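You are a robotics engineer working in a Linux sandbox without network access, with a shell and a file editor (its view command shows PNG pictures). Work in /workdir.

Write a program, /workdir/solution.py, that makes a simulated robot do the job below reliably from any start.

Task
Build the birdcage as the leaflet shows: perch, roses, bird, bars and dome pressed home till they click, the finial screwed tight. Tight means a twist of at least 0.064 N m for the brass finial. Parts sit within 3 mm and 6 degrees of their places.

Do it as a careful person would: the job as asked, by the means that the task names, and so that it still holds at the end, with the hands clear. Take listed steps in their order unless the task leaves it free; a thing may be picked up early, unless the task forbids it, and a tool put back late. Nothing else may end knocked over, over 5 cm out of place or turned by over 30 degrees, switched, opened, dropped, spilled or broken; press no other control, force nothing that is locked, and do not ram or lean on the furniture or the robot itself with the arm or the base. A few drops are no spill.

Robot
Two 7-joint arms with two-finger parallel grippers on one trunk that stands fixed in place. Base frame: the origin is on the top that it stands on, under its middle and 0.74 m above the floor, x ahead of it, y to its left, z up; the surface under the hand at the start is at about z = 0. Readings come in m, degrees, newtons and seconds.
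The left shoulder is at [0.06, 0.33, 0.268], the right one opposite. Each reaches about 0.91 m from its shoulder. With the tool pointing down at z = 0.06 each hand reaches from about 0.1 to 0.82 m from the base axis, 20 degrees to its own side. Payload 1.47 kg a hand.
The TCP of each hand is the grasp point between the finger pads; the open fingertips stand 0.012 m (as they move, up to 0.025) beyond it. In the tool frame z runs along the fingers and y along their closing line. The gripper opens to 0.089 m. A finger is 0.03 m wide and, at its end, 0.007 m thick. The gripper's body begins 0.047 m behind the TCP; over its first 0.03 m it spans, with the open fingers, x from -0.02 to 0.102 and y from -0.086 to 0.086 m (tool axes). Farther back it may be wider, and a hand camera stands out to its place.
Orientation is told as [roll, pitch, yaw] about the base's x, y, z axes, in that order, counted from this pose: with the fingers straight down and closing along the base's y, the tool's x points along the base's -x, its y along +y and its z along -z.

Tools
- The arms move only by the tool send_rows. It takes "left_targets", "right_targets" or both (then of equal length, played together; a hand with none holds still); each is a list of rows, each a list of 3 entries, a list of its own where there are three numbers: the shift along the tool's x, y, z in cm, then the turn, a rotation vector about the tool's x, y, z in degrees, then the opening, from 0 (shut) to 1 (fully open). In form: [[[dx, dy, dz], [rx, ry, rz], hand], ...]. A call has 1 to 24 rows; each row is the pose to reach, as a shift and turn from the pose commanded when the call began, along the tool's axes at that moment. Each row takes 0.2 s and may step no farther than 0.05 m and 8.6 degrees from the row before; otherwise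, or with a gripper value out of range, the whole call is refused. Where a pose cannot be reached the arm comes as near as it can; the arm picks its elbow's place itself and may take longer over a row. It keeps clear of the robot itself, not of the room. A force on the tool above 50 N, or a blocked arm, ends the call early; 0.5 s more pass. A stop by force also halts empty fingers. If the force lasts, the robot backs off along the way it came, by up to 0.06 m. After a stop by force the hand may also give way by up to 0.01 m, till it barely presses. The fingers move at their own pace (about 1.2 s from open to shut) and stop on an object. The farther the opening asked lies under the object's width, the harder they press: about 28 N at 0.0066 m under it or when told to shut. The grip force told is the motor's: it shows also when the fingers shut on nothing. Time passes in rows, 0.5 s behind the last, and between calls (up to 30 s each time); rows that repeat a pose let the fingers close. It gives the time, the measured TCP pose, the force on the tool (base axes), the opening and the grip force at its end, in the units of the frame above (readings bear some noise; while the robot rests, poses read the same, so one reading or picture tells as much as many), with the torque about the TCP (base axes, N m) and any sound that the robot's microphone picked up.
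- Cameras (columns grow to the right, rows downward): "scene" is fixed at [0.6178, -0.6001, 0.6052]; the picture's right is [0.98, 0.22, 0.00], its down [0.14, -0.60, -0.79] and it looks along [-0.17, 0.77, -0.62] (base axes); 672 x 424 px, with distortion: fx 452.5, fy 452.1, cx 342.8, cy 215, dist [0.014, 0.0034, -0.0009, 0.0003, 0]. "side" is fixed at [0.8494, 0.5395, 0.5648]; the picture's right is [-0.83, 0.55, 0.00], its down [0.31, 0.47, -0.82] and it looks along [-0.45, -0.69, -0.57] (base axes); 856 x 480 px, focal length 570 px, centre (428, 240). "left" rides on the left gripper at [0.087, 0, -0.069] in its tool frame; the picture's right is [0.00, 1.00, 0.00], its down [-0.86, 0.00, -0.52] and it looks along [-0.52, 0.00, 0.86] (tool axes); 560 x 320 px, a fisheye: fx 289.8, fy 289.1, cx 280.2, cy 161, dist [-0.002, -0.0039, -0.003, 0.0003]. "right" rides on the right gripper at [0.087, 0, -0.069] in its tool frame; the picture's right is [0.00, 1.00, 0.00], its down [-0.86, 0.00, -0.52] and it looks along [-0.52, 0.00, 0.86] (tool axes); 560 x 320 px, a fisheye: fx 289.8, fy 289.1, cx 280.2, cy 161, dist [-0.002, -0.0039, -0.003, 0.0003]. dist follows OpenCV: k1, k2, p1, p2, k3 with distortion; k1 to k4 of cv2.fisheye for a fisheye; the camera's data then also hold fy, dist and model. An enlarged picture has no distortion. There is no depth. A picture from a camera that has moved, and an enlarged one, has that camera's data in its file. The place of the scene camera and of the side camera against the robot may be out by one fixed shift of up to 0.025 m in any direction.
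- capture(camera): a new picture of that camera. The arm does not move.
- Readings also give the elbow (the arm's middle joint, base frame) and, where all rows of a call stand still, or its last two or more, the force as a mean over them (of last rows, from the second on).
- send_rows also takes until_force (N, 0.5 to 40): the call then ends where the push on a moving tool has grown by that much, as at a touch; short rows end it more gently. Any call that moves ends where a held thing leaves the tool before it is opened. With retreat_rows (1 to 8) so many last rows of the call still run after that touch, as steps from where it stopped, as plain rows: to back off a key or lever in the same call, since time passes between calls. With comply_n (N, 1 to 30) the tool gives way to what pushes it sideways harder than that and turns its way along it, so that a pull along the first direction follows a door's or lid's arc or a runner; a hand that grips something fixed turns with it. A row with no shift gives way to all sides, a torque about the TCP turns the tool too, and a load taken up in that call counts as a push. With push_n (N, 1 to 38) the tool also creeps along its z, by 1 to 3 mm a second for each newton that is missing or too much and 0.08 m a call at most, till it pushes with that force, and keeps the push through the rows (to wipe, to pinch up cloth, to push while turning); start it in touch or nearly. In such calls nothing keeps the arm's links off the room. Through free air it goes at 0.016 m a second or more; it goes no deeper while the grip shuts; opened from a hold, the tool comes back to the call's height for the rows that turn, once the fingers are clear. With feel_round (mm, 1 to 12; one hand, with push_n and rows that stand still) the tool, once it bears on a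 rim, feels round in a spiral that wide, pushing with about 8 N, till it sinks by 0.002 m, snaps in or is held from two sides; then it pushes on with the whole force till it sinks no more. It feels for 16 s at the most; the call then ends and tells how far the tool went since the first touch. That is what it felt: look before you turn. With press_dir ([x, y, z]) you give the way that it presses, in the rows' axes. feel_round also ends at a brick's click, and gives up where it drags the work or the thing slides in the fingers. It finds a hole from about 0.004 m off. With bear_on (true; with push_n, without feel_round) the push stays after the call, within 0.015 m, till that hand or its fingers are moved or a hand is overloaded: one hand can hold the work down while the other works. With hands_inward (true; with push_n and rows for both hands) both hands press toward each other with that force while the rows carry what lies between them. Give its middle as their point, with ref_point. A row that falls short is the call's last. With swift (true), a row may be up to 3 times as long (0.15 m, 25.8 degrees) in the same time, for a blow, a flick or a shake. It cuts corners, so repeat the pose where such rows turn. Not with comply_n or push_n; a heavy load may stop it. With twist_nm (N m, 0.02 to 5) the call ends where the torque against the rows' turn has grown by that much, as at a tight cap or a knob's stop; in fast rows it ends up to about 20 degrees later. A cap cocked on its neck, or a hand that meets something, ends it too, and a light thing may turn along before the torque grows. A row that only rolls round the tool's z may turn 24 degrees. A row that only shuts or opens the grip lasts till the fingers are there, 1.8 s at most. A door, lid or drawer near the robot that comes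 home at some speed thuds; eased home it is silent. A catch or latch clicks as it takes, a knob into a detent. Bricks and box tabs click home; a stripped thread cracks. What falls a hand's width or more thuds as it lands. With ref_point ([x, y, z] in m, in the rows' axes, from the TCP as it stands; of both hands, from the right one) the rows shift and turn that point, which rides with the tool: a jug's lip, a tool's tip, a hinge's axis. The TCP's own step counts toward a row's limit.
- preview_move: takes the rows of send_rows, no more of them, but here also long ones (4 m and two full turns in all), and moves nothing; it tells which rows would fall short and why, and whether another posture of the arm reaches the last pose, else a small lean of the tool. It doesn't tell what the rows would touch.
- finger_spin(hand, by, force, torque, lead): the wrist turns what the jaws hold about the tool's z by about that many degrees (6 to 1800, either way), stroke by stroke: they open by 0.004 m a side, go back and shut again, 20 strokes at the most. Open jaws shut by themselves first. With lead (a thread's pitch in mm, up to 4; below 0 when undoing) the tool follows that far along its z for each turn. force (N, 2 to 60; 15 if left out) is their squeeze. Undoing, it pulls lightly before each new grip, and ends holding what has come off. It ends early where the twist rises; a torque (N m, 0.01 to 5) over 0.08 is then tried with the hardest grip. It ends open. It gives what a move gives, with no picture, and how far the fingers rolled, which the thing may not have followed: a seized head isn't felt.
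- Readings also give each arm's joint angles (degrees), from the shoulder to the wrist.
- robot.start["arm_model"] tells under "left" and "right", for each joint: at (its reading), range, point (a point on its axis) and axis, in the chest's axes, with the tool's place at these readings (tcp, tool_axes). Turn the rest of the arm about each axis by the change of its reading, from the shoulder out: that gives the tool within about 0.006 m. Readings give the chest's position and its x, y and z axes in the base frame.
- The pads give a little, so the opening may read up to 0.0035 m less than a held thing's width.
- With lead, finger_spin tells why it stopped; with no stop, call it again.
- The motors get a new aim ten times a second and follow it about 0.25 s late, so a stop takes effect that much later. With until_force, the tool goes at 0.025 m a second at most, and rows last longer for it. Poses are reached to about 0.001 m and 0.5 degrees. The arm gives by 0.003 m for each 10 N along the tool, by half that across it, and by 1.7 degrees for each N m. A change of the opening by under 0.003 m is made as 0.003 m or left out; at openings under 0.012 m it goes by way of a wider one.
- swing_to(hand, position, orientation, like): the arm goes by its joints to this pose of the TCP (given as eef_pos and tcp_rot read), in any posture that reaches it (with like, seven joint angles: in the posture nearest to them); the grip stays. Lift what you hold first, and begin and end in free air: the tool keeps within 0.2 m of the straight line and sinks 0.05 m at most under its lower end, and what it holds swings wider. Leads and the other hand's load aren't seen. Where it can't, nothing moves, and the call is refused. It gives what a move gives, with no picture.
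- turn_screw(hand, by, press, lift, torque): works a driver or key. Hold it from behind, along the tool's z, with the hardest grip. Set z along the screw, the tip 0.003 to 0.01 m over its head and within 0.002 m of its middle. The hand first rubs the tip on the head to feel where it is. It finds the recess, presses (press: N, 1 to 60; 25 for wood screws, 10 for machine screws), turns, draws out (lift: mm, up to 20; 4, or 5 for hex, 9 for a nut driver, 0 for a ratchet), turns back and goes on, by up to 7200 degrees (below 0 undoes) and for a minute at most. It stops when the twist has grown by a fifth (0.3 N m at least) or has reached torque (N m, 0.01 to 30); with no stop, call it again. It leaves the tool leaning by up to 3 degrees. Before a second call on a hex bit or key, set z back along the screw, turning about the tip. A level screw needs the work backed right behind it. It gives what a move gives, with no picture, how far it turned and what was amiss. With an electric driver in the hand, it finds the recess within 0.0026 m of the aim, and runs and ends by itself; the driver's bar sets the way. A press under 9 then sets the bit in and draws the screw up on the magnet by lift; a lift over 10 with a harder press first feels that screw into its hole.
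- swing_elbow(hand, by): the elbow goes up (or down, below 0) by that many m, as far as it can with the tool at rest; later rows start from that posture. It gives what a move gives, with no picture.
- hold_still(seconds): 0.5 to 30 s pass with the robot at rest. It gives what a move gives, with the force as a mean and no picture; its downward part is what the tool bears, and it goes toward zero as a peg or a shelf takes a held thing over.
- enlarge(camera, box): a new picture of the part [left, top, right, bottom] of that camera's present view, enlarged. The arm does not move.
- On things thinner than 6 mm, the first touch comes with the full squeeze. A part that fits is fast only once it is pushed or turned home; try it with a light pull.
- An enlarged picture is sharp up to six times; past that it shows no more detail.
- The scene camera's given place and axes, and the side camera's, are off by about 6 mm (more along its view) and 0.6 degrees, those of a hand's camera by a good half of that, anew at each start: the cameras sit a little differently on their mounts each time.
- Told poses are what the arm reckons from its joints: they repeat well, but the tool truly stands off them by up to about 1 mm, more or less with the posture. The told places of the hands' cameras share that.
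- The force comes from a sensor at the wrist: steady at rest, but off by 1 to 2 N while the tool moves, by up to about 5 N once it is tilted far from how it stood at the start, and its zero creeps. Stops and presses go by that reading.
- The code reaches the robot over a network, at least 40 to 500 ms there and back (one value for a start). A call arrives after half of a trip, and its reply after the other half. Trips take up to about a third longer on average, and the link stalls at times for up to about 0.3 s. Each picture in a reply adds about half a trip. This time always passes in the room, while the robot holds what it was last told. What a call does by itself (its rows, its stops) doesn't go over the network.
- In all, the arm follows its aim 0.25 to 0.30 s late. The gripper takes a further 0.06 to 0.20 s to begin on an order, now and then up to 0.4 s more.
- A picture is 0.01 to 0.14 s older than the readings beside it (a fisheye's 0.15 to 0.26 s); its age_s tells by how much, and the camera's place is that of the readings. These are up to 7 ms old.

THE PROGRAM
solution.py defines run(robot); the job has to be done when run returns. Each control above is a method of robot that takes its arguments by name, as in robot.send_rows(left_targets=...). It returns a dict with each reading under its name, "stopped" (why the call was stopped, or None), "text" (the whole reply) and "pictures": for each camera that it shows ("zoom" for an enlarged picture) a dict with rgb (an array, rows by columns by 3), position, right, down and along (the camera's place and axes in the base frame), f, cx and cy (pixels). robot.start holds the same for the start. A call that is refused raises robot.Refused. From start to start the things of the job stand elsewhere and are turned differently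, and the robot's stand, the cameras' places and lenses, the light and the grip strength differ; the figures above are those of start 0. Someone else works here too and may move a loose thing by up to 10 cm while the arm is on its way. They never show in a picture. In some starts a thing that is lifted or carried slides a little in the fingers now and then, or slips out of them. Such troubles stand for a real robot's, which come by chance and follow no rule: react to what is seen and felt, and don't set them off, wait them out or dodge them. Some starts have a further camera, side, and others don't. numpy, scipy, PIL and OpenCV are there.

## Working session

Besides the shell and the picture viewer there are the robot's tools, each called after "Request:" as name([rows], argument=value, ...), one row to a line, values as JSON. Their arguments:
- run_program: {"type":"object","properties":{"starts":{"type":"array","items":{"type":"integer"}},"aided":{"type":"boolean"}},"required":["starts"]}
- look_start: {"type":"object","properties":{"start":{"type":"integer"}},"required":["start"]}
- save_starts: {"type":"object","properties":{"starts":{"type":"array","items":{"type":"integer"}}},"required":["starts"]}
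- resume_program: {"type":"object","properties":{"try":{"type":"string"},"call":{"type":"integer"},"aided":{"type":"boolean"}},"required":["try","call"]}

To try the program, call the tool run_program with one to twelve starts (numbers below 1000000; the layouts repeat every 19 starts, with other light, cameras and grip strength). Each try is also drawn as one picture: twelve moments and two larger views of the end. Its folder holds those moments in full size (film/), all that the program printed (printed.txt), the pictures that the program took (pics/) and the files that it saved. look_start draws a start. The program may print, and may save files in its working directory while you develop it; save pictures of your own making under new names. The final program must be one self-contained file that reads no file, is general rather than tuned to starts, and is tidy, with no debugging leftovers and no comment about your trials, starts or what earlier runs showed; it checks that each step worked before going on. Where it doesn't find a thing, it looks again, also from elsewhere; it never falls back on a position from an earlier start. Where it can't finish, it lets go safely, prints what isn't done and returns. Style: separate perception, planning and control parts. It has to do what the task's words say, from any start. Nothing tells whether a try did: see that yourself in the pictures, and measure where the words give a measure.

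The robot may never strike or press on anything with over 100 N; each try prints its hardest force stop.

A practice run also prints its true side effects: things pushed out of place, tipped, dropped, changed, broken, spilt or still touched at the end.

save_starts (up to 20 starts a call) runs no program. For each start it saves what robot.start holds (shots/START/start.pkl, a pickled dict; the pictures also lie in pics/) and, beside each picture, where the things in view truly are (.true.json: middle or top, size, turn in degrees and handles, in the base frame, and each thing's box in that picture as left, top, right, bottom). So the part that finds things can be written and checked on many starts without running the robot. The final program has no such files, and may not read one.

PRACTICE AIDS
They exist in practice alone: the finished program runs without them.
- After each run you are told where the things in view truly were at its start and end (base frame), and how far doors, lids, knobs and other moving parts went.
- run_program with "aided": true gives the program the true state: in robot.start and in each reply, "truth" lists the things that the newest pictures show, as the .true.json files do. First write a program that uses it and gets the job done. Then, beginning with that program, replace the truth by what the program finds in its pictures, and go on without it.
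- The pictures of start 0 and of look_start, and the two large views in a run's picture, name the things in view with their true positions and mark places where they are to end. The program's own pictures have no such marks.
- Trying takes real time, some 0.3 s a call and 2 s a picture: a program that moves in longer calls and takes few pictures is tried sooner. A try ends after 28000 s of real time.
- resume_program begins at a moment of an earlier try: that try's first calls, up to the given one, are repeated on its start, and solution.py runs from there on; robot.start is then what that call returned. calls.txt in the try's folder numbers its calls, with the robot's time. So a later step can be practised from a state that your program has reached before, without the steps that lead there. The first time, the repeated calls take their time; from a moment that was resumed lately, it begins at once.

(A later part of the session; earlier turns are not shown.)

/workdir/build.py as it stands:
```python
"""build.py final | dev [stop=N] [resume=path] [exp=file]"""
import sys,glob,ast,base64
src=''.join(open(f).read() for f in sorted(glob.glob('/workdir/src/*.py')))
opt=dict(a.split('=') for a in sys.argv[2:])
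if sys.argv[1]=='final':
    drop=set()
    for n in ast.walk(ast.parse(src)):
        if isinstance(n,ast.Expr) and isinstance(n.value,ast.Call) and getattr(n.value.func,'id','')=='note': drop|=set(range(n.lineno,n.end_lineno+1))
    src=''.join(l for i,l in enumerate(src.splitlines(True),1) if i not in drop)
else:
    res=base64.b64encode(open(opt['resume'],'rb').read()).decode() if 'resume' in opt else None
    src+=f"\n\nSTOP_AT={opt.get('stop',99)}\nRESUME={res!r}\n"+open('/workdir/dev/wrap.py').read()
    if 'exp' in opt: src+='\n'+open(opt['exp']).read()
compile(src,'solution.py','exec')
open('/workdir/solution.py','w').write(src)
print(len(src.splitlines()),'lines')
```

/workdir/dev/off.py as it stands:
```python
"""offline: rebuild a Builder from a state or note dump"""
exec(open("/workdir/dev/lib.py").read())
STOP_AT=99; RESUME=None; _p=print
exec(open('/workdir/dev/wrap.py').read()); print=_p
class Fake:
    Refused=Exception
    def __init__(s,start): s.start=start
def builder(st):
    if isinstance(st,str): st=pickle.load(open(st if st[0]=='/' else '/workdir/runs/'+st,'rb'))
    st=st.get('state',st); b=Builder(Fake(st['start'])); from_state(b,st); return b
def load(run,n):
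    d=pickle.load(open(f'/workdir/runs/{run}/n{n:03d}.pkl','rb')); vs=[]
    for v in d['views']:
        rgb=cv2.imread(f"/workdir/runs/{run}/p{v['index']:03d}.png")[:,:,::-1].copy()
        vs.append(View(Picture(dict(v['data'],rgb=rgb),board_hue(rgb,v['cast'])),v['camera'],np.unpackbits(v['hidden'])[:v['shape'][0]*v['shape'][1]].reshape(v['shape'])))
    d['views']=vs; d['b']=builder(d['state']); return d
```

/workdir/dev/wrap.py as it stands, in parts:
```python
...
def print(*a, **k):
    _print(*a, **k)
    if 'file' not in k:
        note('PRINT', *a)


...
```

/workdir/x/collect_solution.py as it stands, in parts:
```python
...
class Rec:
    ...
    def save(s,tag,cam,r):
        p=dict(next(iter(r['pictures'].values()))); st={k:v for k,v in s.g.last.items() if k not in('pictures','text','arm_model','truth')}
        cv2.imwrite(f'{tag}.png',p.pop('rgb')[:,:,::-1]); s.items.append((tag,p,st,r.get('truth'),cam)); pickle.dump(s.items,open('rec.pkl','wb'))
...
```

View /workdir/v/a.png

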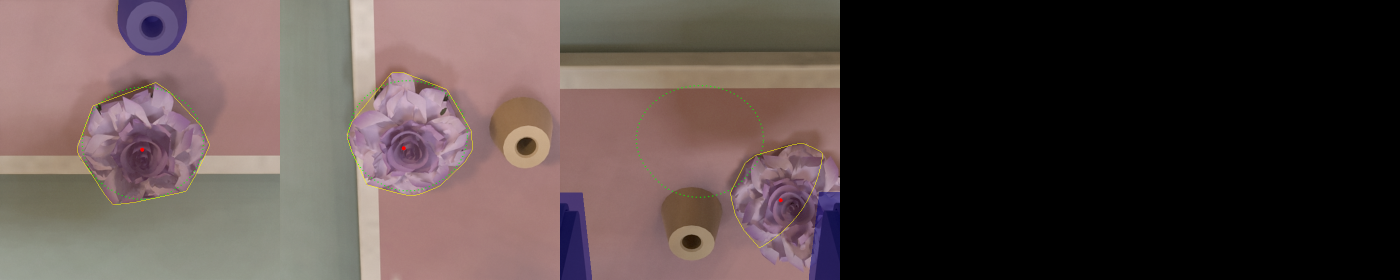

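```bash
cd /workdir/dev; (python3 t24.py ../runs/031_* ../runs/030_* > /tmp/a.txt 2>&1 &  python3 t24.py ../runs/029_* ../runs/028_* > /tmp/b.txt 2>&1; wait); cat /tmp/a.txt /tmp/b.txt | cut -c1-170
```

```text
031_start79 20s 15 stands 12 bar:0.65 bird:0.55 dome:0.71 finial:0.62 perch:0.77 ring:0.61 rose:0.73 []
031_start87 16s 15 stands 12 bar:0.63 bird:0.66 dome:0.74 finial:0.49 perch:0.67 ring:0.59 rose:0.79 []
031_start88 22s 15 stands 12 bar:0.57 bird:0.65 dome:0.75 finial:0.28 perch:0.77 ring:0.6 rose:0.73 []
031_start89 22s 15 stands 12 bar:0.69 bird:0.59 dome:0.83 finial:0.57 perch:0.8 ring:0.59 rose:0.81 []
031_start92 16s 15 stands 12 bar:0.51 bird:0.65 dome:0.69 finial:0.54 perch:0.8 ring:0.62 rose:0.76 []
031_start93 22s 15 stands 11 bar:0.55 bird:0.62 dome:0.74 finial:0.45 perch:0.73 ring:0.62 rose:0.69 []
031_start94 16s 15 stands 12 bar:0.67 bird:0.56 dome:0.8 finial:0.56 perch:0.76 ring:0.61 rose:0.79 []
031_start96 21s 15 stands 12 bar:0.64 bird:0.61 dome:0.67 finial:0.67 perch:0.79 ring:0.61 rose:0.41 []
030_start57 22s 15 stands 12 bar:0.59 bird:0.61 dome:0.74 finial:0.61 perch:0.76 ring:0.58 rose:0.54 []
030_start59 19s 15 stands 11 bar:0.58 bird:0.59 dome:0.74 finial:0.56 perch:0.79 ring:0.57 rose:0.79 []
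030_start60 22s 15 stands 12 bar:0.55 bird:0.42 dome:0.74 finial:0.54 perch:0.74 ring:0.56 rose:0.79 []
030_start62 20s 15 stands 12 bar:0.71 bird:0.64 dome:0.72 finial:0.66 perch:0.72 ring:0.63 rose:0.7 []
030_start65 20s 15 stands 12 bar:0.53 bird:0.44 dome:0.77 finial:0.73 perch:0.66 ring:0.64 rose:0.78 []
030_start66 19s 15 stands 12 bar:0.56 bird:0.64 dome:0.77 finial:0.58 perch:0.75 ring:0.61 rose:0.66 []
030_start77 23s 15 stands 12 bar:0.55 bird:0.68 dome:0.81 finial:0.74 perch:0.71 ring:0.56 rose:0.75 []
030_start82 20s 15 stands 11 bar:0.42 bird:0.62 dome:0.76 finial:0.55 perch:0.76 ring:0.62 rose:0.6 []
029_start52 21s 15 stands 12 bar:0.46 bird:0.53 dome:0.75 finial:0.57 perch:0.68 ring:0.61 rose:0.76 []
029_start53 15s 15 stands 11 bar:0.72 bird:0.61 dome:0.72 finial:0.61 perch:0.82 ring:0.59 rose:0.76 []
029_start54 18s 15 stands 12 bar:0.51 bird:0.56 dome:0.74 finial:0.51 perch:0.53 ring:0.47 rose:0.83 []
029_start55 16s 15 stands 11 bar:0.63 bird:0.64 dome:0.75 finial:0.44 perch:0.78 ring:0.62 rose:0.65 []
029_start56 20s 15 stands 12 bar:0.59 bird:0.61 dome:0.79 finial:0.56 perch:0.82 ring:0.6 rose:0.76 []
029_start58 23s 15 stands 12 bar:0.55 bird:0.72 dome:0.81 finial:0.72 perch:0.79 ring:0.57 rose:0.69 []
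029_start63 23s 15 stands 11 bar:0.59 bird:0.58 dome:0.76 finial:0.57 perch:0.72 ring:0.59 rose:0.73 []
029_start68 22s 15 stands 12 bar:0.61 bird:0.62 dome:0.71 finial:0.38 perch:0.69 ring:0.58 rose:0.78 []
028_start38 23s 15 stands 12 bar:0.53 bird:0.62 dome:0.81 finial:0.57 perch:0.6 ring:0.61 rose:0.74 []
028_start39 21s 15 stands 12 bar:0.55 bird:0.7 dome:0.71 finial:0.62 perch:0.76 ring:0.58 rose:0.71 []
028_start41 29s 15 stands 12 bar:0.44 bird:0.26 dome:0.72 finial:0.61 perch:0.66 ring:0.71 rose:0.79 []
028_start44 18s 15 stands 11 bar:0.6 bird:0.46 dome:0.76 finial:0.54 perch:0.78 ring:0.58 rose:0.7 []
028_start46 21s 15 stands 12 bar:0.52 bird:0.54 dome:0.72 finial:0.69 perch:0.8 ring:0.57 rose:0.73 []
028_start47 18s 15 stands 12 bar:0.63 bird:0.6 dome:0.75 finial:0.59 perch:0.75 ring:0.59 rose:0.77 []
028_start49 19s 15 stands 12 bar:0.57 bird:0.6 dome:0.74 finial:0.59 perch:0.67 ring:0.58 rose:0.67 []
028_start51 18s 15 stands 12 bar:0.6 bird:0.62 dome:0.82 finial:0.59 perch:0.81 ring:0.55 rose:0.77 []
```

```bash
cd /workdir; python3 build.py dev; grep -n 'STOP_AT *=\|RESUME *=\|def experiment' solution.py | head; ls runs | tail -3
```

```text
2288 lines
2143:STOP_AT=99
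2144:RESUME=None
031_start93
031_start94
031_start96
```

Request:
run_program(starts=[95,99,101,103,104,105,106,107,108,111,112,113])

```text
start 95: the program ran to its end; ended at 1243 s after 891 calls; force stops 0; side effects: none; picture: runs/032_start95/film.png
truly, at the start (base frame, m): green cage ring middle [0.475, -0.205, 0.024], turned 90.0 degrees; turned perch middle [0.535, -0.073, 0.019], turned 60.0 degrees; china bluebird middle [0.547, 0.015, 0.021], turned 158.0 degrees; mauve paper rose middle [0.404, -0.096, 0.022], turned -78.0 degrees; mauve paper rose middle [0.299, 0.14, 0.022], turned 21.0 degrees; cage bar middle [0.345, -0.125, 0.076], turned 90.0 degrees; cage bar middle [0.345, -0.17, 0.076], turned 90.0 degrees; cage bar middle [0.345, -0.215, 0.076], turned 90.0 degrees; cage bar middle [0.345, -0.26, 0.076], turned 90.0 degrees; cage bar middle [0.345, 0.125, 0.076], turned 90.0 degrees; cage bar middle [0.345, 0.17, 0.076], turned 90.0 degrees; cage bar middle [0.345, 0.215, 0.076], turned 90.0 degrees; cage bar middle [0.345, 0.26, 0.076], turned 90.0 degrees; wire dome middle [0.46, 0.205, 0.05], turned 90.0 degrees; brass finial middle [0.546, 0.258, 0.025], turned 126.0 degrees; green cage plinth middle [0.38, 0.0, 0.02], turned 90.0 degrees
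truly, at the end (base frame, m): green cage ring middle [0.475, -0.205, 0.024], turned 90.0 degrees; turned perch middle [0.379, 0.0, 0.043], turned -38.0 degrees; china bluebird middle [0.38, 0.003, 0.079], turned 89.0 degrees; mauve paper rose middle [0.4, -0.021, 0.03], turned 176.0 degrees; mauve paper rose middle [0.399, 0.02, 0.03], turned 69.0 degrees; cage bar middle [0.331, 0.02, 0.077], turned 93.0 degrees; cage bar middle [0.345, -0.17, 0.076], turned 90.0 degrees; cage bar middle [0.345, -0.215, 0.076], turned 90.0 degrees; cage bar middle [0.345, -0.26, 0.076], turned 90.0 degrees; cage bar middle [0.331, -0.02, 0.077], turned 32.0 degrees; cage bar middle [0.428, 0.02, 0.077], turned -141.0 degrees; cage bar middle [0.4, 0.048, 0.077], turned -26.0 degrees; cage bar middle [0.36, 0.048, 0.077], turned 17.0 degrees; wire dome middle [0.46, 0.205, 0.05], turned 90.0 degrees; brass finial middle [0.546, 0.258, 0.025], turned 126.0 degrees; cream t-shirt middle [0.207, 0.741, 0.032], its own corners (two of the hem, then the upper outer ends) [[0.286, 0.745, 0.001], [0.214, 0.737, 0.001], [0.158, 0.839, 0.001], [0.262, 0.664, 0.001]], the middle of its top edge [0.123, 0.763, 0.005], 21% lying open
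The bar did not find its seat.
No bar is to be seen.
No bar is to be seen.
No bar is to be seen.
No bar is to be seen.
No bar is to be seen.
No bar is to be seen.
No bar is to be seen.
No bar is to be seen.
No bar is to be seen.
Not fitted: bar, bar, bar, ring, dome, finial.
built 9 time 1243 cpu 150

start 99: the program ran to its end; ended at 2018 s after 968 calls; force stops 0; side effects: none; picture: runs/032_start99/film.png
truly, at the start (base frame, m): green cage ring middle [0.475, -0.205, 0.024], turned 90.0 degrees; turned perch middle [0.482, -0.034, 0.019], turned 96.0 degrees; china bluebird middle [0.525, -0.012, 0.035], turned 90.0 degrees; mauve paper rose middle [0.558, 0.087, 0.022], turned 65.0 degrees; mauve paper rose middle [0.47, -0.099, 0.022], turned -128.0 degrees; cage bar middle [0.345, -0.125, 0.076], turned 90.0 degrees; cage bar middle [0.345, -0.17, 0.076], turned 90.0 degrees; cage bar middle [0.345, -0.215, 0.076], turned 90.0 degrees; cage bar middle [0.345, -0.26, 0.076], turned 90.0 degrees; cage bar middle [0.345, 0.125, 0.076], turned 90.0 degrees; cage bar middle [0.345, 0.17, 0.076], turned 90.0 degrees; cage bar middle [0.345, 0.215, 0.076], turned 90.0 degrees; cage bar middle [0.345, 0.26, 0.076], turned 90.0 degrees; wire dome middle [0.46, 0.205, 0.05], turned 90.0 degrees; brass finial middle [0.349, 0.317, 0.025], turned -28.0 degrees; green cage plinth middle [0.38, 0.0, 0.02], turned 90.0 degrees
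truly, at the end (base frame, m): green cage ring middle [0.38, 0.001, 0.133], turned 90.0 degrees; turned perch middle [0.38, 0.001, 0.043], turned 41.0 degrees; china bluebird middle [0.379, 0.004, 0.079], turned 91.0 degrees; mauve paper rose middle [0.4, 0.021, 0.03], turned 124.0 degrees; mauve paper rose middle [0.4, -0.021, 0.03], turned 148.0 degrees; cage bar middle [0.428, -0.019, 0.077], turned -163.0 degrees; cage bar middle [0.36, -0.047, 0.077], turned -76.0 degrees; cage bar middle [0.331, 0.021, 0.077], turned -30.0 degrees; cage bar middle [0.332, -0.019, 0.077], turned -138.0 degrees; cage bar middle [0.4, -0.047, 0.077], turned 72.0 degrees; cage bar middle [0.359, 0.049, 0.077], turned -122.0 degrees; cage bar middle [0.428, 0.021, 0.077], turned 118.0 degrees; cage bar middle [0.399, 0.049, 0.077], turned 160.0 degrees; wire dome middle [0.38, 0.001, 0.169], turned -45.0 degrees; brass finial middle [0.38, 0.001, 0.213], turned 81.0 degrees
The ring slipped out of the fingers.
The birdcage is built.
built 15 time 2018 cpu 94

start 101: the program ran to its end; ended at 1586 s after 955 calls; force stops 0; side effects: none; picture: runs/032_start101/film.png
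truly, at the start (base frame, m): green cage ring middle [0.475, -0.205, 0.024], turned 90.0 degrees; turned perch middle [0.357, 0.088, 0.019], turned -169.0 degrees; china bluebird middle [0.546, -0.008, 0.021], turned -59.0 degrees; mauve paper rose middle [0.525, 0.054, 0.026], turned 90.0 degrees; mauve paper rose middle [0.305, 0.179, 0.022], turned 136.0 degrees; cage bar middle [0.345, -0.125, 0.076], turned 90.0 degrees; cage bar middle [0.345, -0.17, 0.076], turned 90.0 degrees; cage bar middle [0.345, -0.215, 0.076], turned 90.0 degrees; cage bar middle [0.345, -0.26, 0.076], turned 90.0 degrees; cage bar middle [0.345, 0.125, 0.076], turned 90.0 degrees; cage bar middle [0.345, 0.17, 0.076], turned 90.0 degrees; cage bar middle [0.345, 0.215, 0.076], turned 90.0 degrees; cage bar middle [0.345, 0.26, 0.076], turned 90.0 degrees; wire dome middle [0.491, 0.185, 0.05], turned 90.0 degrees; brass finial middle [0.48, 0.314, 0.025], turned -163.0 degrees; green cage plinth middle [0.38, 0.0, 0.02], turned 90.0 degrees
truly, at the end (base frame, m): green cage ring middle [0.378, -0.001, 0.133], turned 178.0 degrees; turned perch middle [0.378, -0.001, 0.043], turned -127.0 degrees; china bluebird middle [0.378, 0.002, 0.079], turned 88.0 degrees; mauve paper rose middle [0.397, -0.023, 0.03], turned 30.0 degrees; mauve paper rose middle [0.399, 0.02, 0.03], turned -168.0 degrees; cage bar middle [0.357, -0.049, 0.077], turned -90.0 degrees; cage bar middle [0.399, 0.046, 0.077], turned -13.0 degrees; cage bar middle [0.359, 0.047, 0.077], turned -74.0 degrees; cage bar middle [0.33, -0.02, 0.077], turned 121.0 degrees; cage bar middle [0.397, -0.05, 0.077], turned -117.0 degrees; cage bar middle [0.427, 0.018, 0.077], turned -75.0 degrees; cage bar middle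 [0.331, 0.02, 0.077], turned 167.0 degrees; cage bar middle [0.426, -0.022, 0.077], turned -121.0 degrees; wire dome middle [0.378, -0.001, 0.169], turned 179.0 degrees; brass finial middle [0.378, -0.001, 0.213], turned -75.0 degrees
The birdcage is built.
built 15 time 1586 cpu 112

start 103: the program ran to its end; ended at 1155 s after 644 calls; force stops 0; side effects: none; picture: runs/032_start103/film.png
truly, at the start (base frame, m): green cage ring middle [0.475, -0.205, 0.024], turned 90.0 degrees; turned perch middle [0.485, -0.027, 0.019], turned 33.0 degrees; china bluebird middle [0.547, 0.062, 0.021], turned 69.0 degrees; mauve paper rose middle [0.482, -0.077, 0.022], turned -178.0 degrees; mauve paper rose middle [0.296, 0.186, 0.022], turned 6.0 degrees; cage bar middle [0.345, -0.125, 0.076], turned 90.0 degrees; cage bar middle [0.345, -0.17, 0.076], turned 90.0 degrees; cage bar middle [0.345, -0.215, 0.076], turned 90.0 degrees; cage bar middle [0.345, -0.26, 0.076], turned 90.0 degrees; cage bar middle [0.345, 0.125, 0.076], turned 90.0 degrees; cage bar middle [0.345, 0.17, 0.076], turned 90.0 degrees; cage bar middle [0.345, 0.215, 0.076], turned 90.0 degrees; cage bar middle [0.345, 0.26, 0.076], turned 90.0 degrees; wire dome middle [0.51, 0.193, 0.05], turned 90.0 degrees; brass finial middle [0.444, 0.345, 0.014], turned -6.0 degrees; green cage plinth middle [0.38, 0.0, 0.02], turned 90.0 degrees
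truly, at the end (base frame, m): green cage ring middle [0.475, -0.205, 0.024], turned 90.0 degrees; turned perch middle [0.38, 0.0, 0.043], turned -53.0 degrees; china bluebird middle [0.547, 0.062, 0.021], turned 69.0 degrees; mauve paper rose middle [0.4, -0.022, 0.03], turned 139.0 degrees; mauve paper rose middle [0.28, 0.17, 0.016], turned -107.0 degrees; cage bar middle [0.345, -0.125, 0.076], turned 90.0 degrees; cage bar middle [0.345, -0.17, 0.076], turned 90.0 degrees; cage bar middle [0.345, -0.215, 0.076], turned 90.0 degrees; cage bar middle [0.345, -0.26, 0.076], turned 90.0 degrees; cage bar middle [0.345, 0.125, 0.076], turned 90.0 degrees; cage bar middle [0.345, 0.17, 0.076], turned 90.0 degrees; cage bar middle [0.345, 0.215, 0.076], turned 90.0 degrees; cage bar middle [0.345, 0.26, 0.076], turned 90.0 degrees; wire dome middle [0.51, 0.193, 0.05], turned 90.0 degrees; brass finial middle [0.444, 0.345, 0.014], turned -6.0 degrees
The perch slipped out of the fingers.
The rose slipped out of the fingers.
The rose is not where it was seen.
The rose is not where it was seen.
The rose is not where it was seen.
The rose is not where it was seen.
The rose is not where it was seen.
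The rose is not where it was seen.
The rose is not where it was seen.
The rose is not where it was seen.
Not fitted: rose, bird, bar, bar, bar, bar, bar, bar, bar, bar, ring, dome, finial.
built 2 time 1155 cpu 564

start 104: the program ran to its end; ended at 1567 s after 957 calls; force stops 0; side effects: none; picture: runs/032_start104/film.png
truly, at the start (base frame, m): green cage ring middle [0.475, -0.205, 0.024], turned 90.0 degrees; turned perch middle [0.557, -0.09, 0.019], turned -147.0 degrees; china bluebird middle [0.487, 0.0, 0.021], turned 56.0 degrees; mauve paper rose middle [0.49, -0.105, 0.022], turned 33.0 degrees; mauve paper rose middle [0.3, 0.211, 0.022], turned -140.0 degrees; cage bar middle [0.345, -0.125, 0.076], turned 90.0 degrees; cage bar middle [0.345, -0.17, 0.076], turned 90.0 degrees; cage bar middle [0.345, -0.215, 0.076], turned 90.0 degrees; cage bar middle [0.345, -0.26, 0.076], turned 90.0 degrees; cage bar middle [0.345, 0.125, 0.076], turned 90.0 degrees; cage bar middle [0.345, 0.17, 0.076], turned 90.0 degrees; cage bar middle [0.345, 0.215, 0.076], turned 90.0 degrees; cage bar middle [0.345, 0.26, 0.076], turned 90.0 degrees; wire dome middle [0.495, 0.207, 0.05], turned -157.0 degrees; brass finial middle [0.263, 0.301, 0.014], turned -122.0 degrees; green cage plinth middle [0.38, 0.0, 0.02], turned 90.0 degrees
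truly, at the end (base frame, m): green cage ring middle [0.382, 0.0, 0.133], turned -136.0 degrees; turned perch middle [0.382, 0.001, 0.043], turned -111.0 degrees; china bluebird middle [0.382, 0.004, 0.079], turned 88.0 degrees; mauve paper rose middle [0.401, -0.02, 0.03], turned -57.0 degrees; mauve paper rose middle [0.402, 0.022, 0.03], turned -82.0 degrees; cage bar middle [0.429, -0.02, 0.077], turned 0.0 degrees; cage bar middle [0.4, -0.048, 0.077], turned -27.0 degrees; cage bar middle [0.363, 0.049, 0.077], turned -62.0 degrees; cage bar middle [0.361, -0.047, 0.077], turned -106.0 degrees; cage bar middle [0.333, -0.018, 0.077], turned 143.0 degrees; cage bar middle [0.403, 0.048, 0.077], turned 21.0 degrees; cage bar middle [0.43, 0.019, 0.077], turned 131.0 degrees; cage bar middle [0.334, 0.022, 0.077], turned -1.0 degrees; wire dome middle [0.382, 0.0, 0.169], turned -2.0 degrees; brass finial middle [0.382, 0.0, 0.213], turned -33.0 degrees
The birdcage is built.
built 15 time 1567 cpu 118

start 105: the program ran to its end; ended at 1836 s after 984 calls; force stops 0; side effects: none; picture: runs/032_start105/film.png
truly, at the start (base frame, m): green cage ring middle [0.475, -0.205, 0.024], turned 90.0 degrees; turned perch middle [0.553, 0.018, 0.019], turned 179.0 degrees; china bluebird middle [0.48, -0.068, 0.021], turned 78.0 degrees; mauve paper rose middle [0.541, 0.213, 0.022], turned -84.0 degrees; mauve paper rose middle [0.55, 0.114, 0.022], turned 125.0 degrees; cage bar middle [0.345, -0.125, 0.076], turned 90.0 degrees; cage bar middle [0.345, -0.17, 0.076], turned 90.0 degrees; cage bar middle [0.345, -0.215, 0.076], turned 90.0 degrees; cage bar middle [0.345, -0.26, 0.076], turned 90.0 degrees; cage bar middle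 [0.345, 0.125, 0.076], turned 90.0 degrees; cage bar middle [0.345, 0.17, 0.076], turned 90.0 degrees; cage bar middle [0.345, 0.215, 0.076], turned 90.0 degrees; cage bar middle [0.345, 0.26, 0.076], turned 90.0 degrees; wire dome middle [0.46, 0.205, 0.05], turned 90.0 degrees; brass finial middle [0.544, 0.379, 0.014], turned -155.0 degrees; green cage plinth middle [0.38, 0.0, 0.02], turned 90.0 degrees
truly, at the end (base frame, m): green cage ring middle [0.382, -0.002, 0.133], turned -135.0 degrees; turned perch middle [0.383, -0.001, 0.043], turned 99.0 degrees; china bluebird middle [0.383, 0.002, 0.079], turned 92.0 degrees; mauve paper rose middle [0.403, -0.022, 0.03], turned -129.0 degrees; mauve paper rose middle [0.403, 0.02, 0.03], turned -167.0 degrees; cage bar middle [0.403, -0.049, 0.077], turned -130.0 degrees; cage bar middle [0.431, -0.021, 0.077], turned -118.0 degrees; cage bar middle [0.431, 0.019, 0.077], turned -73.0 degrees; cage bar middle [0.363, -0.049, 0.077], turned -62.0 degrees; cage bar middle [0.335, -0.021, 0.077], turned -172.0 degrees; cage bar middle [0.363, 0.047, 0.077], turned -108.0 degrees; cage bar middle [0.402, 0.047, 0.077], turned -11.0 degrees; cage bar middle [0.335, 0.018, 0.077], turned -32.0 degrees; wire dome middle [0.382, -0.002, 0.169], turned 45.0 degrees; brass finial middle [0.382, -0.002, 0.213], turned -78.0 degrees
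The dome slipped out of the fingers.
The birdcage is built.
built 15 time 1836 cpu 99

start 106: the program ran to its end; ended at 796 s after 559 calls; force stops 0; side effects: none; picture: runs/032_start106/film.png
truly, at the start (base frame, m): green cage ring middle [0.475, -0.205, 0.024], turned 90.0 degrees; turned perch middle [0.264, -0.098, 0.008], turned -8.0 degrees; china bluebird middle [0.541, 0.19, 0.021], turned 91.0 degrees; mauve paper rose middle [0.553, 0.056, 0.022], turned -163.0 degrees; mauve paper rose middle [0.385, 0.098, 0.022], turned -106.0 degrees; cage bar middle [0.345, -0.125, 0.076], turned 90.0 degrees; cage bar middle [0.345, -0.17, 0.076], turned 90.0 degrees; cage bar middle [0.345, -0.215, 0.076], turned 90.0 degrees; cage bar middle [0.345, -0.26, 0.076], turned 90.0 degrees; cage bar middle [0.345, 0.125, 0.076], turned 90.0 degrees; cage bar middle [0.345, 0.17, 0.076], turned 90.0 degrees; cage bar middle [0.345, 0.215, 0.076], turned 90.0 degrees; cage bar middle [0.345, 0.26, 0.076], turned 90.0 degrees; wire dome middle [0.46, 0.205, 0.05], turned 90.0 degrees; brass finial middle [0.547, 0.259, 0.025], turned 11.0 degrees; green cage plinth middle [0.38, 0.0, 0.02], turned 90.0 degrees
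truly, at the end (base frame, m): green cage ring middle [0.475, -0.205, 0.024], turned 90.0 degrees; turned perch middle [0.38, 0.0, 0.043], turned 54.0 degrees; china bluebird middle [0.459, 0.09, 0.021], turned 90.0 degrees; mauve paper rose middle [0.401, -0.021, 0.03], turned 152.0 degrees; mauve paper rose middle [0.399, 0.021, 0.03], turned 35.0 degrees; cage bar middle [0.345, -0.125, 0.076], turned 90.0 degrees; cage bar middle [0.345, -0.17, 0.076], turned 90.0 degrees; cage bar middle [0.345, -0.215, 0.076], turned 90.0 degrees; cage bar middle [0.345, -0.26, 0.076], turned 90.0 degrees; cage bar middle [0.345, 0.125, 0.076], turned 90.0 degrees; cage bar middle [0.345, 0.17, 0.076], turned 90.0 degrees; cage bar middle [0.345, 0.215, 0.076], turned 90.0 degrees; cage bar middle [0.345, 0.26, 0.076], turned 90.0 degrees; wire dome middle [0.46, 0.205, 0.05], turned 90.0 degrees; brass finial middle [0.547, 0.259, 0.025], turned 11.0 degrees
The left hand was stopped: stopped in row 3 (left hand): the held thing left the tool; the commanded pose is now the measured one.
The bird slipped out of the fingers.
The bird is not where it was seen.
The bird is not where it was seen.
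The bird is not where it was seen.
The bird is not where it was seen.
The bird is not where it was seen.
The bird is not where it was seen.
The bird is not where it was seen.
Not fitted: bird, bar, bar, bar, bar, bar, bar, bar, bar, ring, dome, finial.
built 3 time 796 cpu 140

start 107: the program ran to its end; ended at 2025 s after 1225 calls; force stops 0; side effects: none; picture: runs/032_start107/film.png
truly, at the start (base frame, m): green cage ring middle [0.475, -0.205, 0.024], turned 90.0 degrees; turned perch middle [0.483, 0.007, 0.019], turned -128.0 degrees; china bluebird middle [0.463, -0.101, 0.021], turned -5.0 degrees; mauve paper rose middle [0.564, -0.019, 0.022], turned -160.0 degrees; mauve paper rose middle [0.56, 0.148, 0.022], turned 54.0 degrees; cage bar middle [0.345, -0.125, 0.076], turned 90.0 degrees; cage bar middle [0.345, -0.17, 0.076], turned 90.0 degrees; cage bar middle [0.345, -0.215, 0.076], turned 90.0 degrees; cage bar middle [0.345, -0.26, 0.076], turned 90.0 degrees; cage bar middle [0.345, 0.125, 0.076], turned 90.0 degrees; cage bar middle [0.345, 0.17, 0.076], turned 90.0 degrees; cage bar middle [0.345, 0.215, 0.076], turned 90.0 degrees; cage bar middle [0.345, 0.26, 0.076], turned 90.0 degrees; wire dome middle [0.46, 0.205, 0.05], turned 90.0 degrees; brass finial middle [0.311, 0.275, 0.025], turned -111.0 degrees; green cage plinth middle [0.38, 0.0, 0.02], turned 90.0 degrees
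truly, at the end (base frame, m): green cage ring middle [0.38, 0.0, 0.133], turned -137.0 degrees; turned perch middle [0.38, 0.0, 0.043], turned 61.0 degrees; china bluebird middle [0.38, 0.003, 0.079], turned 88.0 degrees; mauve paper rose middle [0.4, 0.021, 0.03], turned -117.0 degrees; mauve paper rose middle [0.399, -0.022, 0.03], turned 27.0 degrees; cage bar middle [0.399, -0.049, 0.077], turned -20.0 degrees; cage bar middle [0.427, -0.021, 0.077], turned -3.0 degrees; cage bar middle [0.361, 0.048, 0.077], turned -22.0 degrees; cage bar middle [0.359, -0.048, 0.077], turned -138.0 degrees; cage bar middle [0.332, 0.021, 0.077], turned -92.0 degrees; cage bar middle [0.428, 0.019, 0.077], turned -169.0 degrees; cage bar middle [0.401, 0.047, 0.077], turned -1.0 degrees; cage bar middle [0.331, -0.019, 0.077], turned 58.0 degrees; wire dome middle [0.38, 0.0, 0.169], turned 43.0 degrees; brass finial middle [0.38, 0.0, 0.213], turned 0.0 degrees
The rose slipped out of the fingers.
The bird slipped out of the fingers.
The bird slipped out of the fingers.
The dome slipped out of the fingers.
The birdcage is built.
built 15 time 2025 cpu 250

start 108: the program ran to its end; ended at 2157 s after 1150 calls; force stops 0; side effects: none; picture: runs/032_start108/film.png
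truly, at the start (base frame, m): green cage ring middle [0.475, -0.205, 0.024], turned 90.0 degrees; turned perch middle [0.409, -0.091, 0.019], turned 162.0 degrees; china bluebird middle [0.547, -0.03, 0.021], turned -13.0 degrees; mauve paper rose middle [0.472, -0.107, 0.022], turned -126.0 degrees; mauve paper rose middle [0.299, 0.181, 0.022], turned -161.0 degrees; cage bar middle [0.345, -0.125, 0.076], turned 90.0 degrees; cage bar middle [0.345, -0.17, 0.076], turned 90.0 degrees; cage bar middle [0.345, -0.215, 0.076], turned 90.0 degrees; cage bar middle [0.345, -0.26, 0.076], turned 90.0 degrees; cage bar middle [0.345, 0.125, 0.076], turned 90.0 degrees; cage bar middle [0.345, 0.17, 0.076], turned 90.0 degrees; cage bar middle [0.345, 0.215, 0.076], turned 90.0 degrees; cage bar middle [0.345, 0.26, 0.076], turned 90.0 degrees; wire dome middle [0.43, 0.203, 0.05], turned -62.0 degrees; brass finial middle [0.266, 0.291, 0.014], turned -179.0 degrees; green cage plinth middle [0.38, 0.0, 0.02], turned 90.0 degrees
truly, at the end (base frame, m): green cage ring middle [0.381, 0.0, 0.133], turned -141.0 degrees; turned perch middle [0.382, 0.0, 0.043], turned 49.0 degrees; china bluebird middle [0.382, 0.003, 0.079], turned 84.0 degrees; mauve paper rose middle [0.4, -0.023, 0.03], turned 108.0 degrees; mauve paper rose middle [0.403, 0.019, 0.03], turned 45.0 degrees; cage bar middle [0.406, 0.046, 0.077], turned 82.0 degrees; cage bar middle [0.431, 0.016, 0.077], turned 81.0 degrees; cage bar middle [0.366, 0.05, 0.077], turned 33.0 degrees; cage bar middle [0.332, -0.016, 0.077], turned 31.0 degrees; cage bar middle [0.336, 0.024, 0.077], turned -175.0 degrees; cage bar middle [0.428, -0.024, 0.077], turned -67.0 degrees; cage bar middle [0.358,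 -0.046, 0.077], turned -177.0 degrees; cage bar middle [0.397, -0.05, 0.077], turned -173.0 degrees; wire dome middle [0.381, 0.0, 0.169], turned 85.0 degrees; brass finial middle [0.381, 0.0, 0.213], turned -19.0 degrees
The perch is not where it was seen.
The rose slipped out of the fingers.
The ring slipped out of the fingers.
The right hand met something on its way in.
The birdcage is built.
built 15 time 2157 cpu 191

start 111: the program ran to its end; ended at 2580 s after 1290 calls; force stops 0; side effects: none; picture: runs/032_start111/film.png
truly, at the start (base frame, m): green cage ring middle [0.475, -0.105, 0.024], turned 90.0 degrees; turned perch middle [0.494, -0.006, 0.019], turned -92.0 degrees; china bluebird middle [0.524, 0.044, 0.021], turned 152.0 degrees; mauve paper rose middle [0.559, 0.295, 0.022], turned -168.0 degrees; mauve paper rose middle [0.387, 0.198, 0.022], turned -104.0 degrees; cage bar middle [0.345, -0.025, 0.076], turned 90.0 degrees; cage bar middle [0.345, -0.07, 0.076], turned 90.0 degrees; cage bar middle [0.345, -0.115, 0.076], turned 90.0 degrees; cage bar middle [0.345, -0.16, 0.076], turned 90.0 degrees; cage bar middle [0.345, 0.225, 0.076], turned 90.0 degrees; cage bar middle [0.345, 0.27, 0.076], turned 90.0 degrees; cage bar middle [0.345, 0.315, 0.076], turned 90.0 degrees; cage bar middle [0.345, 0.36, 0.076], turned 90.0 degrees; wire dome middle [0.46, 0.305, 0.05], turned 90.0 degrees; brass finial middle [0.462, 0.476, 0.014], turned -26.0 degrees; green cage plinth middle [0.38, 0.1, 0.02], turned 90.0 degrees
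truly, at the end (base frame, m): green cage ring middle [0.378, 0.097, 0.133], turned -180.0 degrees; turned perch middle [0.379, 0.097, 0.043], turned 172.0 degrees; china bluebird middle [0.379, 0.1, 0.079], turned 91.0 degrees; mauve paper rose middle [0.399, 0.076, 0.03], turned 157.0 degrees; mauve paper rose middle [0.398, 0.117, 0.03], turned 76.0 degrees; cage bar middle [0.398, 0.145, 0.077], turned 151.0 degrees; cage bar middle [0.358, 0.145, 0.077], turned 73.0 degrees; cage bar middle [0.399, 0.049, 0.077], turned 162.0 degrees; cage bar middle [0.427, 0.078, 0.077], turned 60.0 degrees; cage bar middle [0.426, 0.117, 0.077], turned -88.0 degrees; cage bar middle [0.33, 0.116, 0.077], turned 100.0 degrees; cage bar middle [0.331, 0.076, 0.077], turned 119.0 degrees; cage bar middle [0.359, 0.049, 0.077], turned -88.0 degrees; wire dome middle [0.378, 0.097, 0.169], turned 90.0 degrees; brass finial middle [0.378, 0.097, 0.213], turned 35.0 degrees; birdcage leaflet middle [0.166, -0.032, 0.133], turned 89.0 degrees
The fingers did not close on the rose.
The fingers did not close on the rose.
The rose slipped out of the fingers.
The rose slipped out of the fingers.
The fingers did not close on the rose.
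The birdcage is built.
built 15 time 2580 cpu 404

start 112: the program did not end by itself; ended at 63 s after 55 calls; force stops 0; side effects: none; picture: runs/032_start112/film.png
truly, at the start (base frame, m): green cage ring middle [0.475, -0.205, 0.024], turned 90.0 degrees; turned perch middle [0.513, 0.001, 0.019], turned 148.0 degrees; china bluebird middle [0.537, -0.046, 0.021], turned -174.0 degrees; mauve paper rose middle [0.525, 0.054, 0.026], turned 90.0 degrees; mauve paper rose middle [0.55, 0.136, 0.022], turned 56.0 degrees; cage bar middle [0.345, -0.125, 0.076], turned 90.0 degrees; cage bar middle [0.345, -0.17, 0.076], turned 90.0 degrees; cage bar middle [0.345, -0.215, 0.076], turned 90.0 degrees; cage bar middle [0.345, -0.26, 0.076], turned 90.0 degrees; cage bar middle [0.345, 0.125, 0.076], turned 90.0 degrees; cage bar middle [0.345, 0.17, 0.076], turned 90.0 degrees; cage bar middle [0.345, 0.215, 0.076], turned 90.0 degrees; cage bar middle [0.345, 0.26, 0.076], turned 90.0 degrees; wire dome middle [0.453, 0.151, 0.05], turned 162.0 degrees; brass finial middle [0.295, 0.275, 0.025], turned 79.0 degrees; birdcage leaflet middle [0.178, -0.027, 0.133], turned 90.0 degrees
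truly, at the end (base frame, m): green cage ring middle [0.475, -0.205, 0.024], turned 90.0 degrees; turned perch middle [0.513, 0.001, 0.019], turned 148.0 degrees; china bluebird middle [0.537, -0.046, 0.021], turned -174.0 degrees; mauve paper rose middle [0.525, 0.054, 0.026], turned 90.0 degrees; mauve paper rose middle [0.55, 0.136, 0.022], turned 56.0 degrees; cage bar middle [0.345, -0.125, 0.076], turned 90.0 degrees; cage bar middle [0.345, -0.17, 0.076], turned 90.0 degrees; cage bar middle [0.345, -0.215, 0.076], turned 90.0 degrees; cage bar middle [0.345, -0.26, 0.076], turned 90.0 degrees; cage bar middle [0.345, 0.125, 0.076], turned 90.0 degrees; cage bar middle [0.345, 0.17, 0.076], turned 90.0 degrees; cage bar middle [0.345, 0.215, 0.076], turned 90.0 degrees; cage bar middle [0.345, 0.26, 0.076], turned 90.0 degrees; wire dome middle [0.453, 0.151, 0.05], turned 162.0 degrees; brass finial middle [0.295, 0.275, 0.025], turned 79.0 degrees; green cage plinth middle [0.38, 0.0, 0.02], turned 90.0 degrees

start 113: the program ran to its end; ended at 1663 s after 937 calls; force stops 0; side effects: none; picture: runs/032_start113/film.png
truly, at the start (base frame, m): green cage ring middle [0.475, -0.205, 0.024], turned 90.0 degrees; turned perch middle [0.525, -0.085, 0.041], turned 90.0 degrees; china bluebird middle [0.484, -0.091, 0.021], turned 80.0 degrees; mauve paper rose middle [0.555, -0.016, 0.022], turned -114.0 degrees; mauve paper rose middle [0.56, 0.143, 0.022], turned -123.0 degrees; cage bar middle [0.345, -0.125, 0.076], turned 90.0 degrees; cage bar middle [0.345, -0.17, 0.076], turned 90.0 degrees; cage bar middle [0.345, -0.215, 0.076], turned 90.0 degrees; cage bar middle [0.345, -0.26, 0.076], turned 90.0 degrees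; cage bar middle [0.345, 0.125, 0.076], turned 90.0 degrees; cage bar middle [0.345, 0.17, 0.076], turned 90.0 degrees; cage bar middle [0.345, 0.215, 0.076], turned 90.0 degrees; cage bar middle [0.345, 0.26, 0.076], turned 90.0 degrees; wire dome middle [0.424, 0.169, 0.05], turned -88.0 degrees; brass finial middle [0.532, 0.259, 0.025], turned -168.0 degrees; green cage plinth middle [0.38, 0.0, 0.02], turned 90.0 degrees
truly, at the end (base frame, m): green cage ring middle [0.381, 0.0, 0.133], turned 87.0 degrees; turned perch middle [0.381, 0.0, 0.043], turned -89.0 degrees; china bluebird middle [0.381, 0.003, 0.079], turned 88.0 degrees; mauve paper rose middle [0.401, 0.021, 0.03], turned -55.0 degrees; mauve paper rose middle [0.401, -0.022, 0.03], turned -171.0 degrees; cage bar middle [0.428, -0.021, 0.077], turned 180.0 degrees; cage bar middle [0.399, -0.049, 0.077], turned -14.0 degrees; cage bar middle [0.332, -0.018, 0.077], turned -32.0 degrees; cage bar middle [0.36, -0.047, 0.077], turned 43.0 degrees; cage bar middle [0.334, 0.021, 0.077], turned 163.0 degrees; cage bar middle [0.43, 0.018, 0.077], turned -126.0 degrees; cage bar middle [0.402, 0.047, 0.077], turned 73.0 degrees; cage bar middle [0.363, 0.049, 0.077], turned -60.0 degrees; wire dome middle [0.381, 0.0, 0.169], turned -92.0 degrees; brass finial middle [0.381, 0.0, 0.213], turned -81.0 degrees
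The birdcage is built.
built 15 time 1663 cpu 77
```

```bash
cd /workdir; tail -5 runs/032_start112/log.txt | cut -c1-200; cat runs/032_start112/printed.txt | tail -20 | cut -c1-200; tail -3 runs/032_start112/calls.txt; ls runs/032_start112 | tr '\n' ' '; echo; ./B 032_start95 | cut -c1-150 | awk '/inspect bar/{n++} n>=9' | head -60
```

```text
  44   46.6     6 route left [0.42 0.42 0.3 ] [ 0.3803 -0.0003  0.248 ] [ 0.3803 -0.0003  0.248 ] [ 61.  -3. -15. 116.  -1.  66. -94.]
  46   51.2     6 route left [ 0.3803 -0.0003  0.17  ] [ 0.3803 -0.0003  0.17  ] [ 0.3803 -0.0003  0.17  ] [ 60.   2. -15. 125.   1.  53. -95.]
  48   52.4     6 route left [ 0.3803 -0.0003  0.17  ] [ 0.3803 -0.0003  0.17  ] [ 0.3803 -0.0003  0.17  ] [ 60.   2. -15. 125.   1.  53.   5.]
  51   56.5     7 route left [ 0.3803 -0.0003  0.17  ] [ 0.3803 -0.0003  0.17  ] [ 0.3803 -0.0003  0.17  ] [ 60.   2. -15. 125.   1.  53. 105.]
  55   62.5     7 calibrate left 0.9870866 [0.3792 0.0005 0.028 ] [-0.73 -0.42  2.44 -0.15  0.09  0.06] [002]
53 60.7 s hold_still
54 60.8 s enlarge
55 62.5 s send_rows
calls.txt film film.png log.txt n001.pkl n001_calibrate.jpg n002.pkl n002_calibrate.jpg p001.png p002.png p003.png p004.png p005.png p006.png p007.png p008.png p009.png p010.png p011.png p012.png p013.png p014.png p015.png p016.png p017.png p018.png p019.png p020.png p021.png p022.png p023.png p024.png pics printed.txt solution.py state_0000.pkl 
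522 inspect bar True 0.6732 [0.3446 0.1253 0.0754] [ 0.0032 -0.0037 1. ] [040]
522 pick left 1 True [0.3448 0.125 0.1364] [-0.0032 0.0037 -1. ] 0.024
526 inspect bar True 0.6732 [0.3447 0.1253 0.0753] [ 0.0031 -0.0047 1. ] [041]
530 grasp 0 0.012 27.7 [-0.2 0. 0. ]
544 gauge bar 0.7401162 [ 0.9748 0.4474 -0.9329 -0.1958 0.382 -0.0675] [ 0.0133 0.007 0.0134 -0. 0.0001 -0. ]
552 sight 0.92304766 [-0.5265 0.3103 -0.2529 -0.0011 -0.0697 0.6245] [043]
554 peck [0. 0. 0.] 0.01563 [-0.2 0.2 0.6] [ 0.72 -0.26 9.99]
557 peck [0. 0. 0.] 0.2156 [-0.2 0. 0.7] [0.02 0.34 9.79]
560 peck [0.6 0. 0. ] 0.4156 [-0.1 0.1 0.3] [ 0.82 -0.66 9.59]
563 peck [-0.6 0. 0. ] 0.4156 [0.1 0.2 0.8] [-0.18 -0.26 9.59]
566 peck [0.3 0.5196 0. ] 0.5156 [0. 0. 0.3] [0.42 0.44 9.49]
569 peck [-0.3 -0.5196 0. ] 0.5156 [0. 0.3 0.7] [ 0.22 -0.86 9.49]
572 peck [-0.3 0.5196 0. ] 0.6156 [0. 0.2 0.5] [0.52 0.44 9.39]
575 peck [ 0.3 -0.5196 0. ] 0.9156 [0.2 0. 0.8] [ 0.62 -0.26 9.09]
578 peck [1.3 0. 0. ] 0.7156 [-0.2 0.1 0.9] [1.62 0.34 9.29]
581 peck [-1.3 0. 0. ] 1.116 [ 0.2 -0.1 0.5] [-0.68 0.24 8.89]
584 peck [0.65 1.13 0. ] 1.316 [0.2 0.1 0.5] [1.52 0.94 8.69]
587 peck [-0.65 -1.13 0. ] 1.316 [-0.2 -0.1 0.6] [-0.08 -1.26 8.69]
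590 peck [-0.65 1.13 0. ] 1.316 [0. 0.1 0.2] [-0.68 0.94 8.69]
593 peck [ 0.65 -1.13 0. ] 1.416 [0. 0. 0.7] [ 1.22 -1.26 8.59]
595 PRINT The bar did not find its seat.
608 gauge bar 0.7451426 [-0.86 -1.68 -1.43 0.93 -0.61 -0.05] [ 0.0084 0.0079 0.0083 -0. 0. -0. ] [044]
616 sight 0.98690134 [ 0.2743 -0.6013 -0.5333 0.0563 0.0213 0.1392] [045]
618 peck [0. 0. 0.] 6.157 [-0.1 0.3 -0.1] [0.19 0.21 3.85]
633 PRINT No bar is to be seen.
666 survey [046]
666 PRINT No bar is to be seen.
698 survey [047]
698 PRINT No bar is to be seen.
730 survey [048]
730 PRINT No bar is to be seen.
762 survey [049]
762 PRINT No bar is to be seen.
794 survey [050]
794 PRINT No bar is to be seen.
826 survey [051]
826 PRINT No bar is to be seen.
858 survey [052]
858 PRINT No bar is to be seen.
890 survey [053]
890 PRINT No bar is to be seen.
891 PRINT Not fitted: bar, bar, bar, ring, dome, finial.
891 PRINT built 9 time 1243 cpu 150
```

```bash
cd /workdir; grep -A32 'survey \[003\]' runs/032_start95/log.txt | grep -v stand | cut -c1-100 | head -20;  cat dev/wrap.py | head -70; python3 -c "
from PIL import Image
im=Image.open('runs/032_start95/n003_survey.jpg'); print(im.size); im.thumbnail((1400,1400)); im.save('v/a.png')"
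```

```text
  56   59.9    33 survey [003]
        plinth 0.91 [379.9  -0.3  19.5] [0. 0. 1.]
        ring 0.56 [ 474.5 -205.    24.2] [-0.01 -0.01  1.  ]
        dome 0.71 [459.6 204.6  50.2] [0.01 0.   1.  ]
        bird 0.64 [547.2  15.   23.5] [ 0.37  0.85 -0.36]
        rose 0.69 [298.1 137.7  22. ] [0. 0. 1.]
        rose 0.64 [404.7 -96.9  22.7] [0. 0. 1.]
        finial 0.49 [546.4 258.3  24.5] [-0. -0.  1.]
        perch 0.71 [534.8 -72.6  20.1] [ 0.93 -0.35 -0.09]
        bar 0.73 [344.2 168.8  75. ] [0. 0. 1.]
        bar 0.64 [344.1 214.2  74.9] [0.01 0.   1.  ]
        bar 0.58 [344.2 259.3  75. ] [ 0.01 -0.    1.  ]
        bar 0.54 [ 344.8 -124.7   74.7] [ 0. -0.  1.]
        bar 0.52 [344.5 123.7  75.5] [0. 0. 1.]
  56   59.9    33 step 0 surveyed
  57   90.8    37 route left [ 0.3801 -0.      0.248 ] [0.42  0.459 0.3  ] [0.42  0.459 0.3  ] [ 35.
  58   95.1    37 route right [ 0.42  -0.381  0.3  ] [ 0.5348 -0.0726  0.1404] [ 0.5348 -0.0726  0.1
  61  100.9    37 inspect perch True 0.6782 [ 0.5347 -0.0732  0.0215] [ 0.9346 -0.3248 -0.1453] [004
  61  100.9    39 pick right 104 False [ 0.507  -0.0633  0.0448] [-0.1426  0.0321 -0.9893] 0.02
  62  104.8    39 route right [ 0.5348 -0.0726  0.1404] [ 0.5135 -0.0647  0.0893] [ 0.5135 -0.0647  


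# ---------------------------------------------------------------- development wrapper
import base64, pickle, time, traceback, os
np.set_printoptions(precision=4, suppress=True, linewidth=200)
KINDS = {k.name: k for k in (plinth, ring, dome, bird, rose, finial, perch, bar, stand)}
_D = dict(calls=0, t=0.0, log=None, n=0, rec=[], truth={}, pics=0)


class _Stop(Exception):
    pass


def _thing(t): return t and (t.kind.name, t.place, t.score)
def _unthing(t): return t and Thing(KINDS[t[0]], t[1], t[2])


def to_state(b):
    s = b.scene
    sc = {k: v for k, v in vars(s).items() if k not in ('loose', 'plinth', 'built')}
    hands = []
    for h in b.hands:
        d = {k: v for k, v in vars(h).items() if k not in ('link', 'arm', 'lens', 'load', 'held_by')}
        lens = h.lens and {k: getattr(h.lens, k) for k in ('size', 'focal', 'centre', 'fisheye')}
        hands.append((d, lens, _thing(h.load), h.load and vars(h.held_by)))
    return dict(scene=sc, loose=[_thing(t) for t in s.loose], plinth=_thing(s.plinth), built=[_thing(t) for t in s.built],
                hands=hands, start={k: v for k, v in _D['start'].items() if k not in ('pictures', 'truth')},
                readings={k: v for k, v in b.link.readings.items() if k not in ('pictures', 'truth')}, call=_D['calls'])


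def from_state(b, st):
    s = b.scene
    vars(s).update(st['scene']); s.leaflet = (np.atleast_1d(s.leaflet[0]), *s.leaflet[1:])
    s.loose, s.plinth, s.built = [_unthing(t) for t in st['loose']], _unthing(st['plinth']), [_unthing(t) for t in st['built']]
    for h, (d, lens, load, held) in zip(b.hands, st['hands']):
        vars(h).update(d)
        if lens:
            h.lens = Picture.__new__(Picture); vars(h.lens).update(lens)
        h.load, h.held_by = _unthing(load), held and Grasp(**held)
    b.link.readings = st['readings']


def _overlay(view, items, error=None):
    v = view if error is None else replace(view, camera=view.camera @ error)
    im = (255 * (v.picture.rgb[:, :, ::-1] / 255.) ** 0.7).astype(np.uint8).copy()
    im[v.hidden > 0] = im[v.hidden > 0] // 2 + np.uint8([60, 0, 0])
    for sh, pl in items:
        if v.picture.contains(v.project(carry(pl, sh.cloud))).any():
            for u in joined(outline(sh, pl, v))[1][::2]:
                cv2.circle(im, tuple(np.round(u * 16).astype(int)), 8, (0, 255, 0), -1, cv2.LINE_AA, 4)
    return im


def _packed(v):
    p = v.picture
    return dict(index=p.index, camera=v.camera, hidden=np.packbits(v.hidden > 0), shape=v.hidden.shape, cast=p.cast, data=p.data)


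_picture_init = Picture.__init__


def _picture(self, data, cast):
    _picture_init(self, data, cast)
    self.rgb, self.index, self.cast = data['rgb'], data.get('index'), cast
    self.data = {k: v for k, v in data.items() if k != 'rgb'}


Picture.__init__ = _picture


(1680, 640)
```

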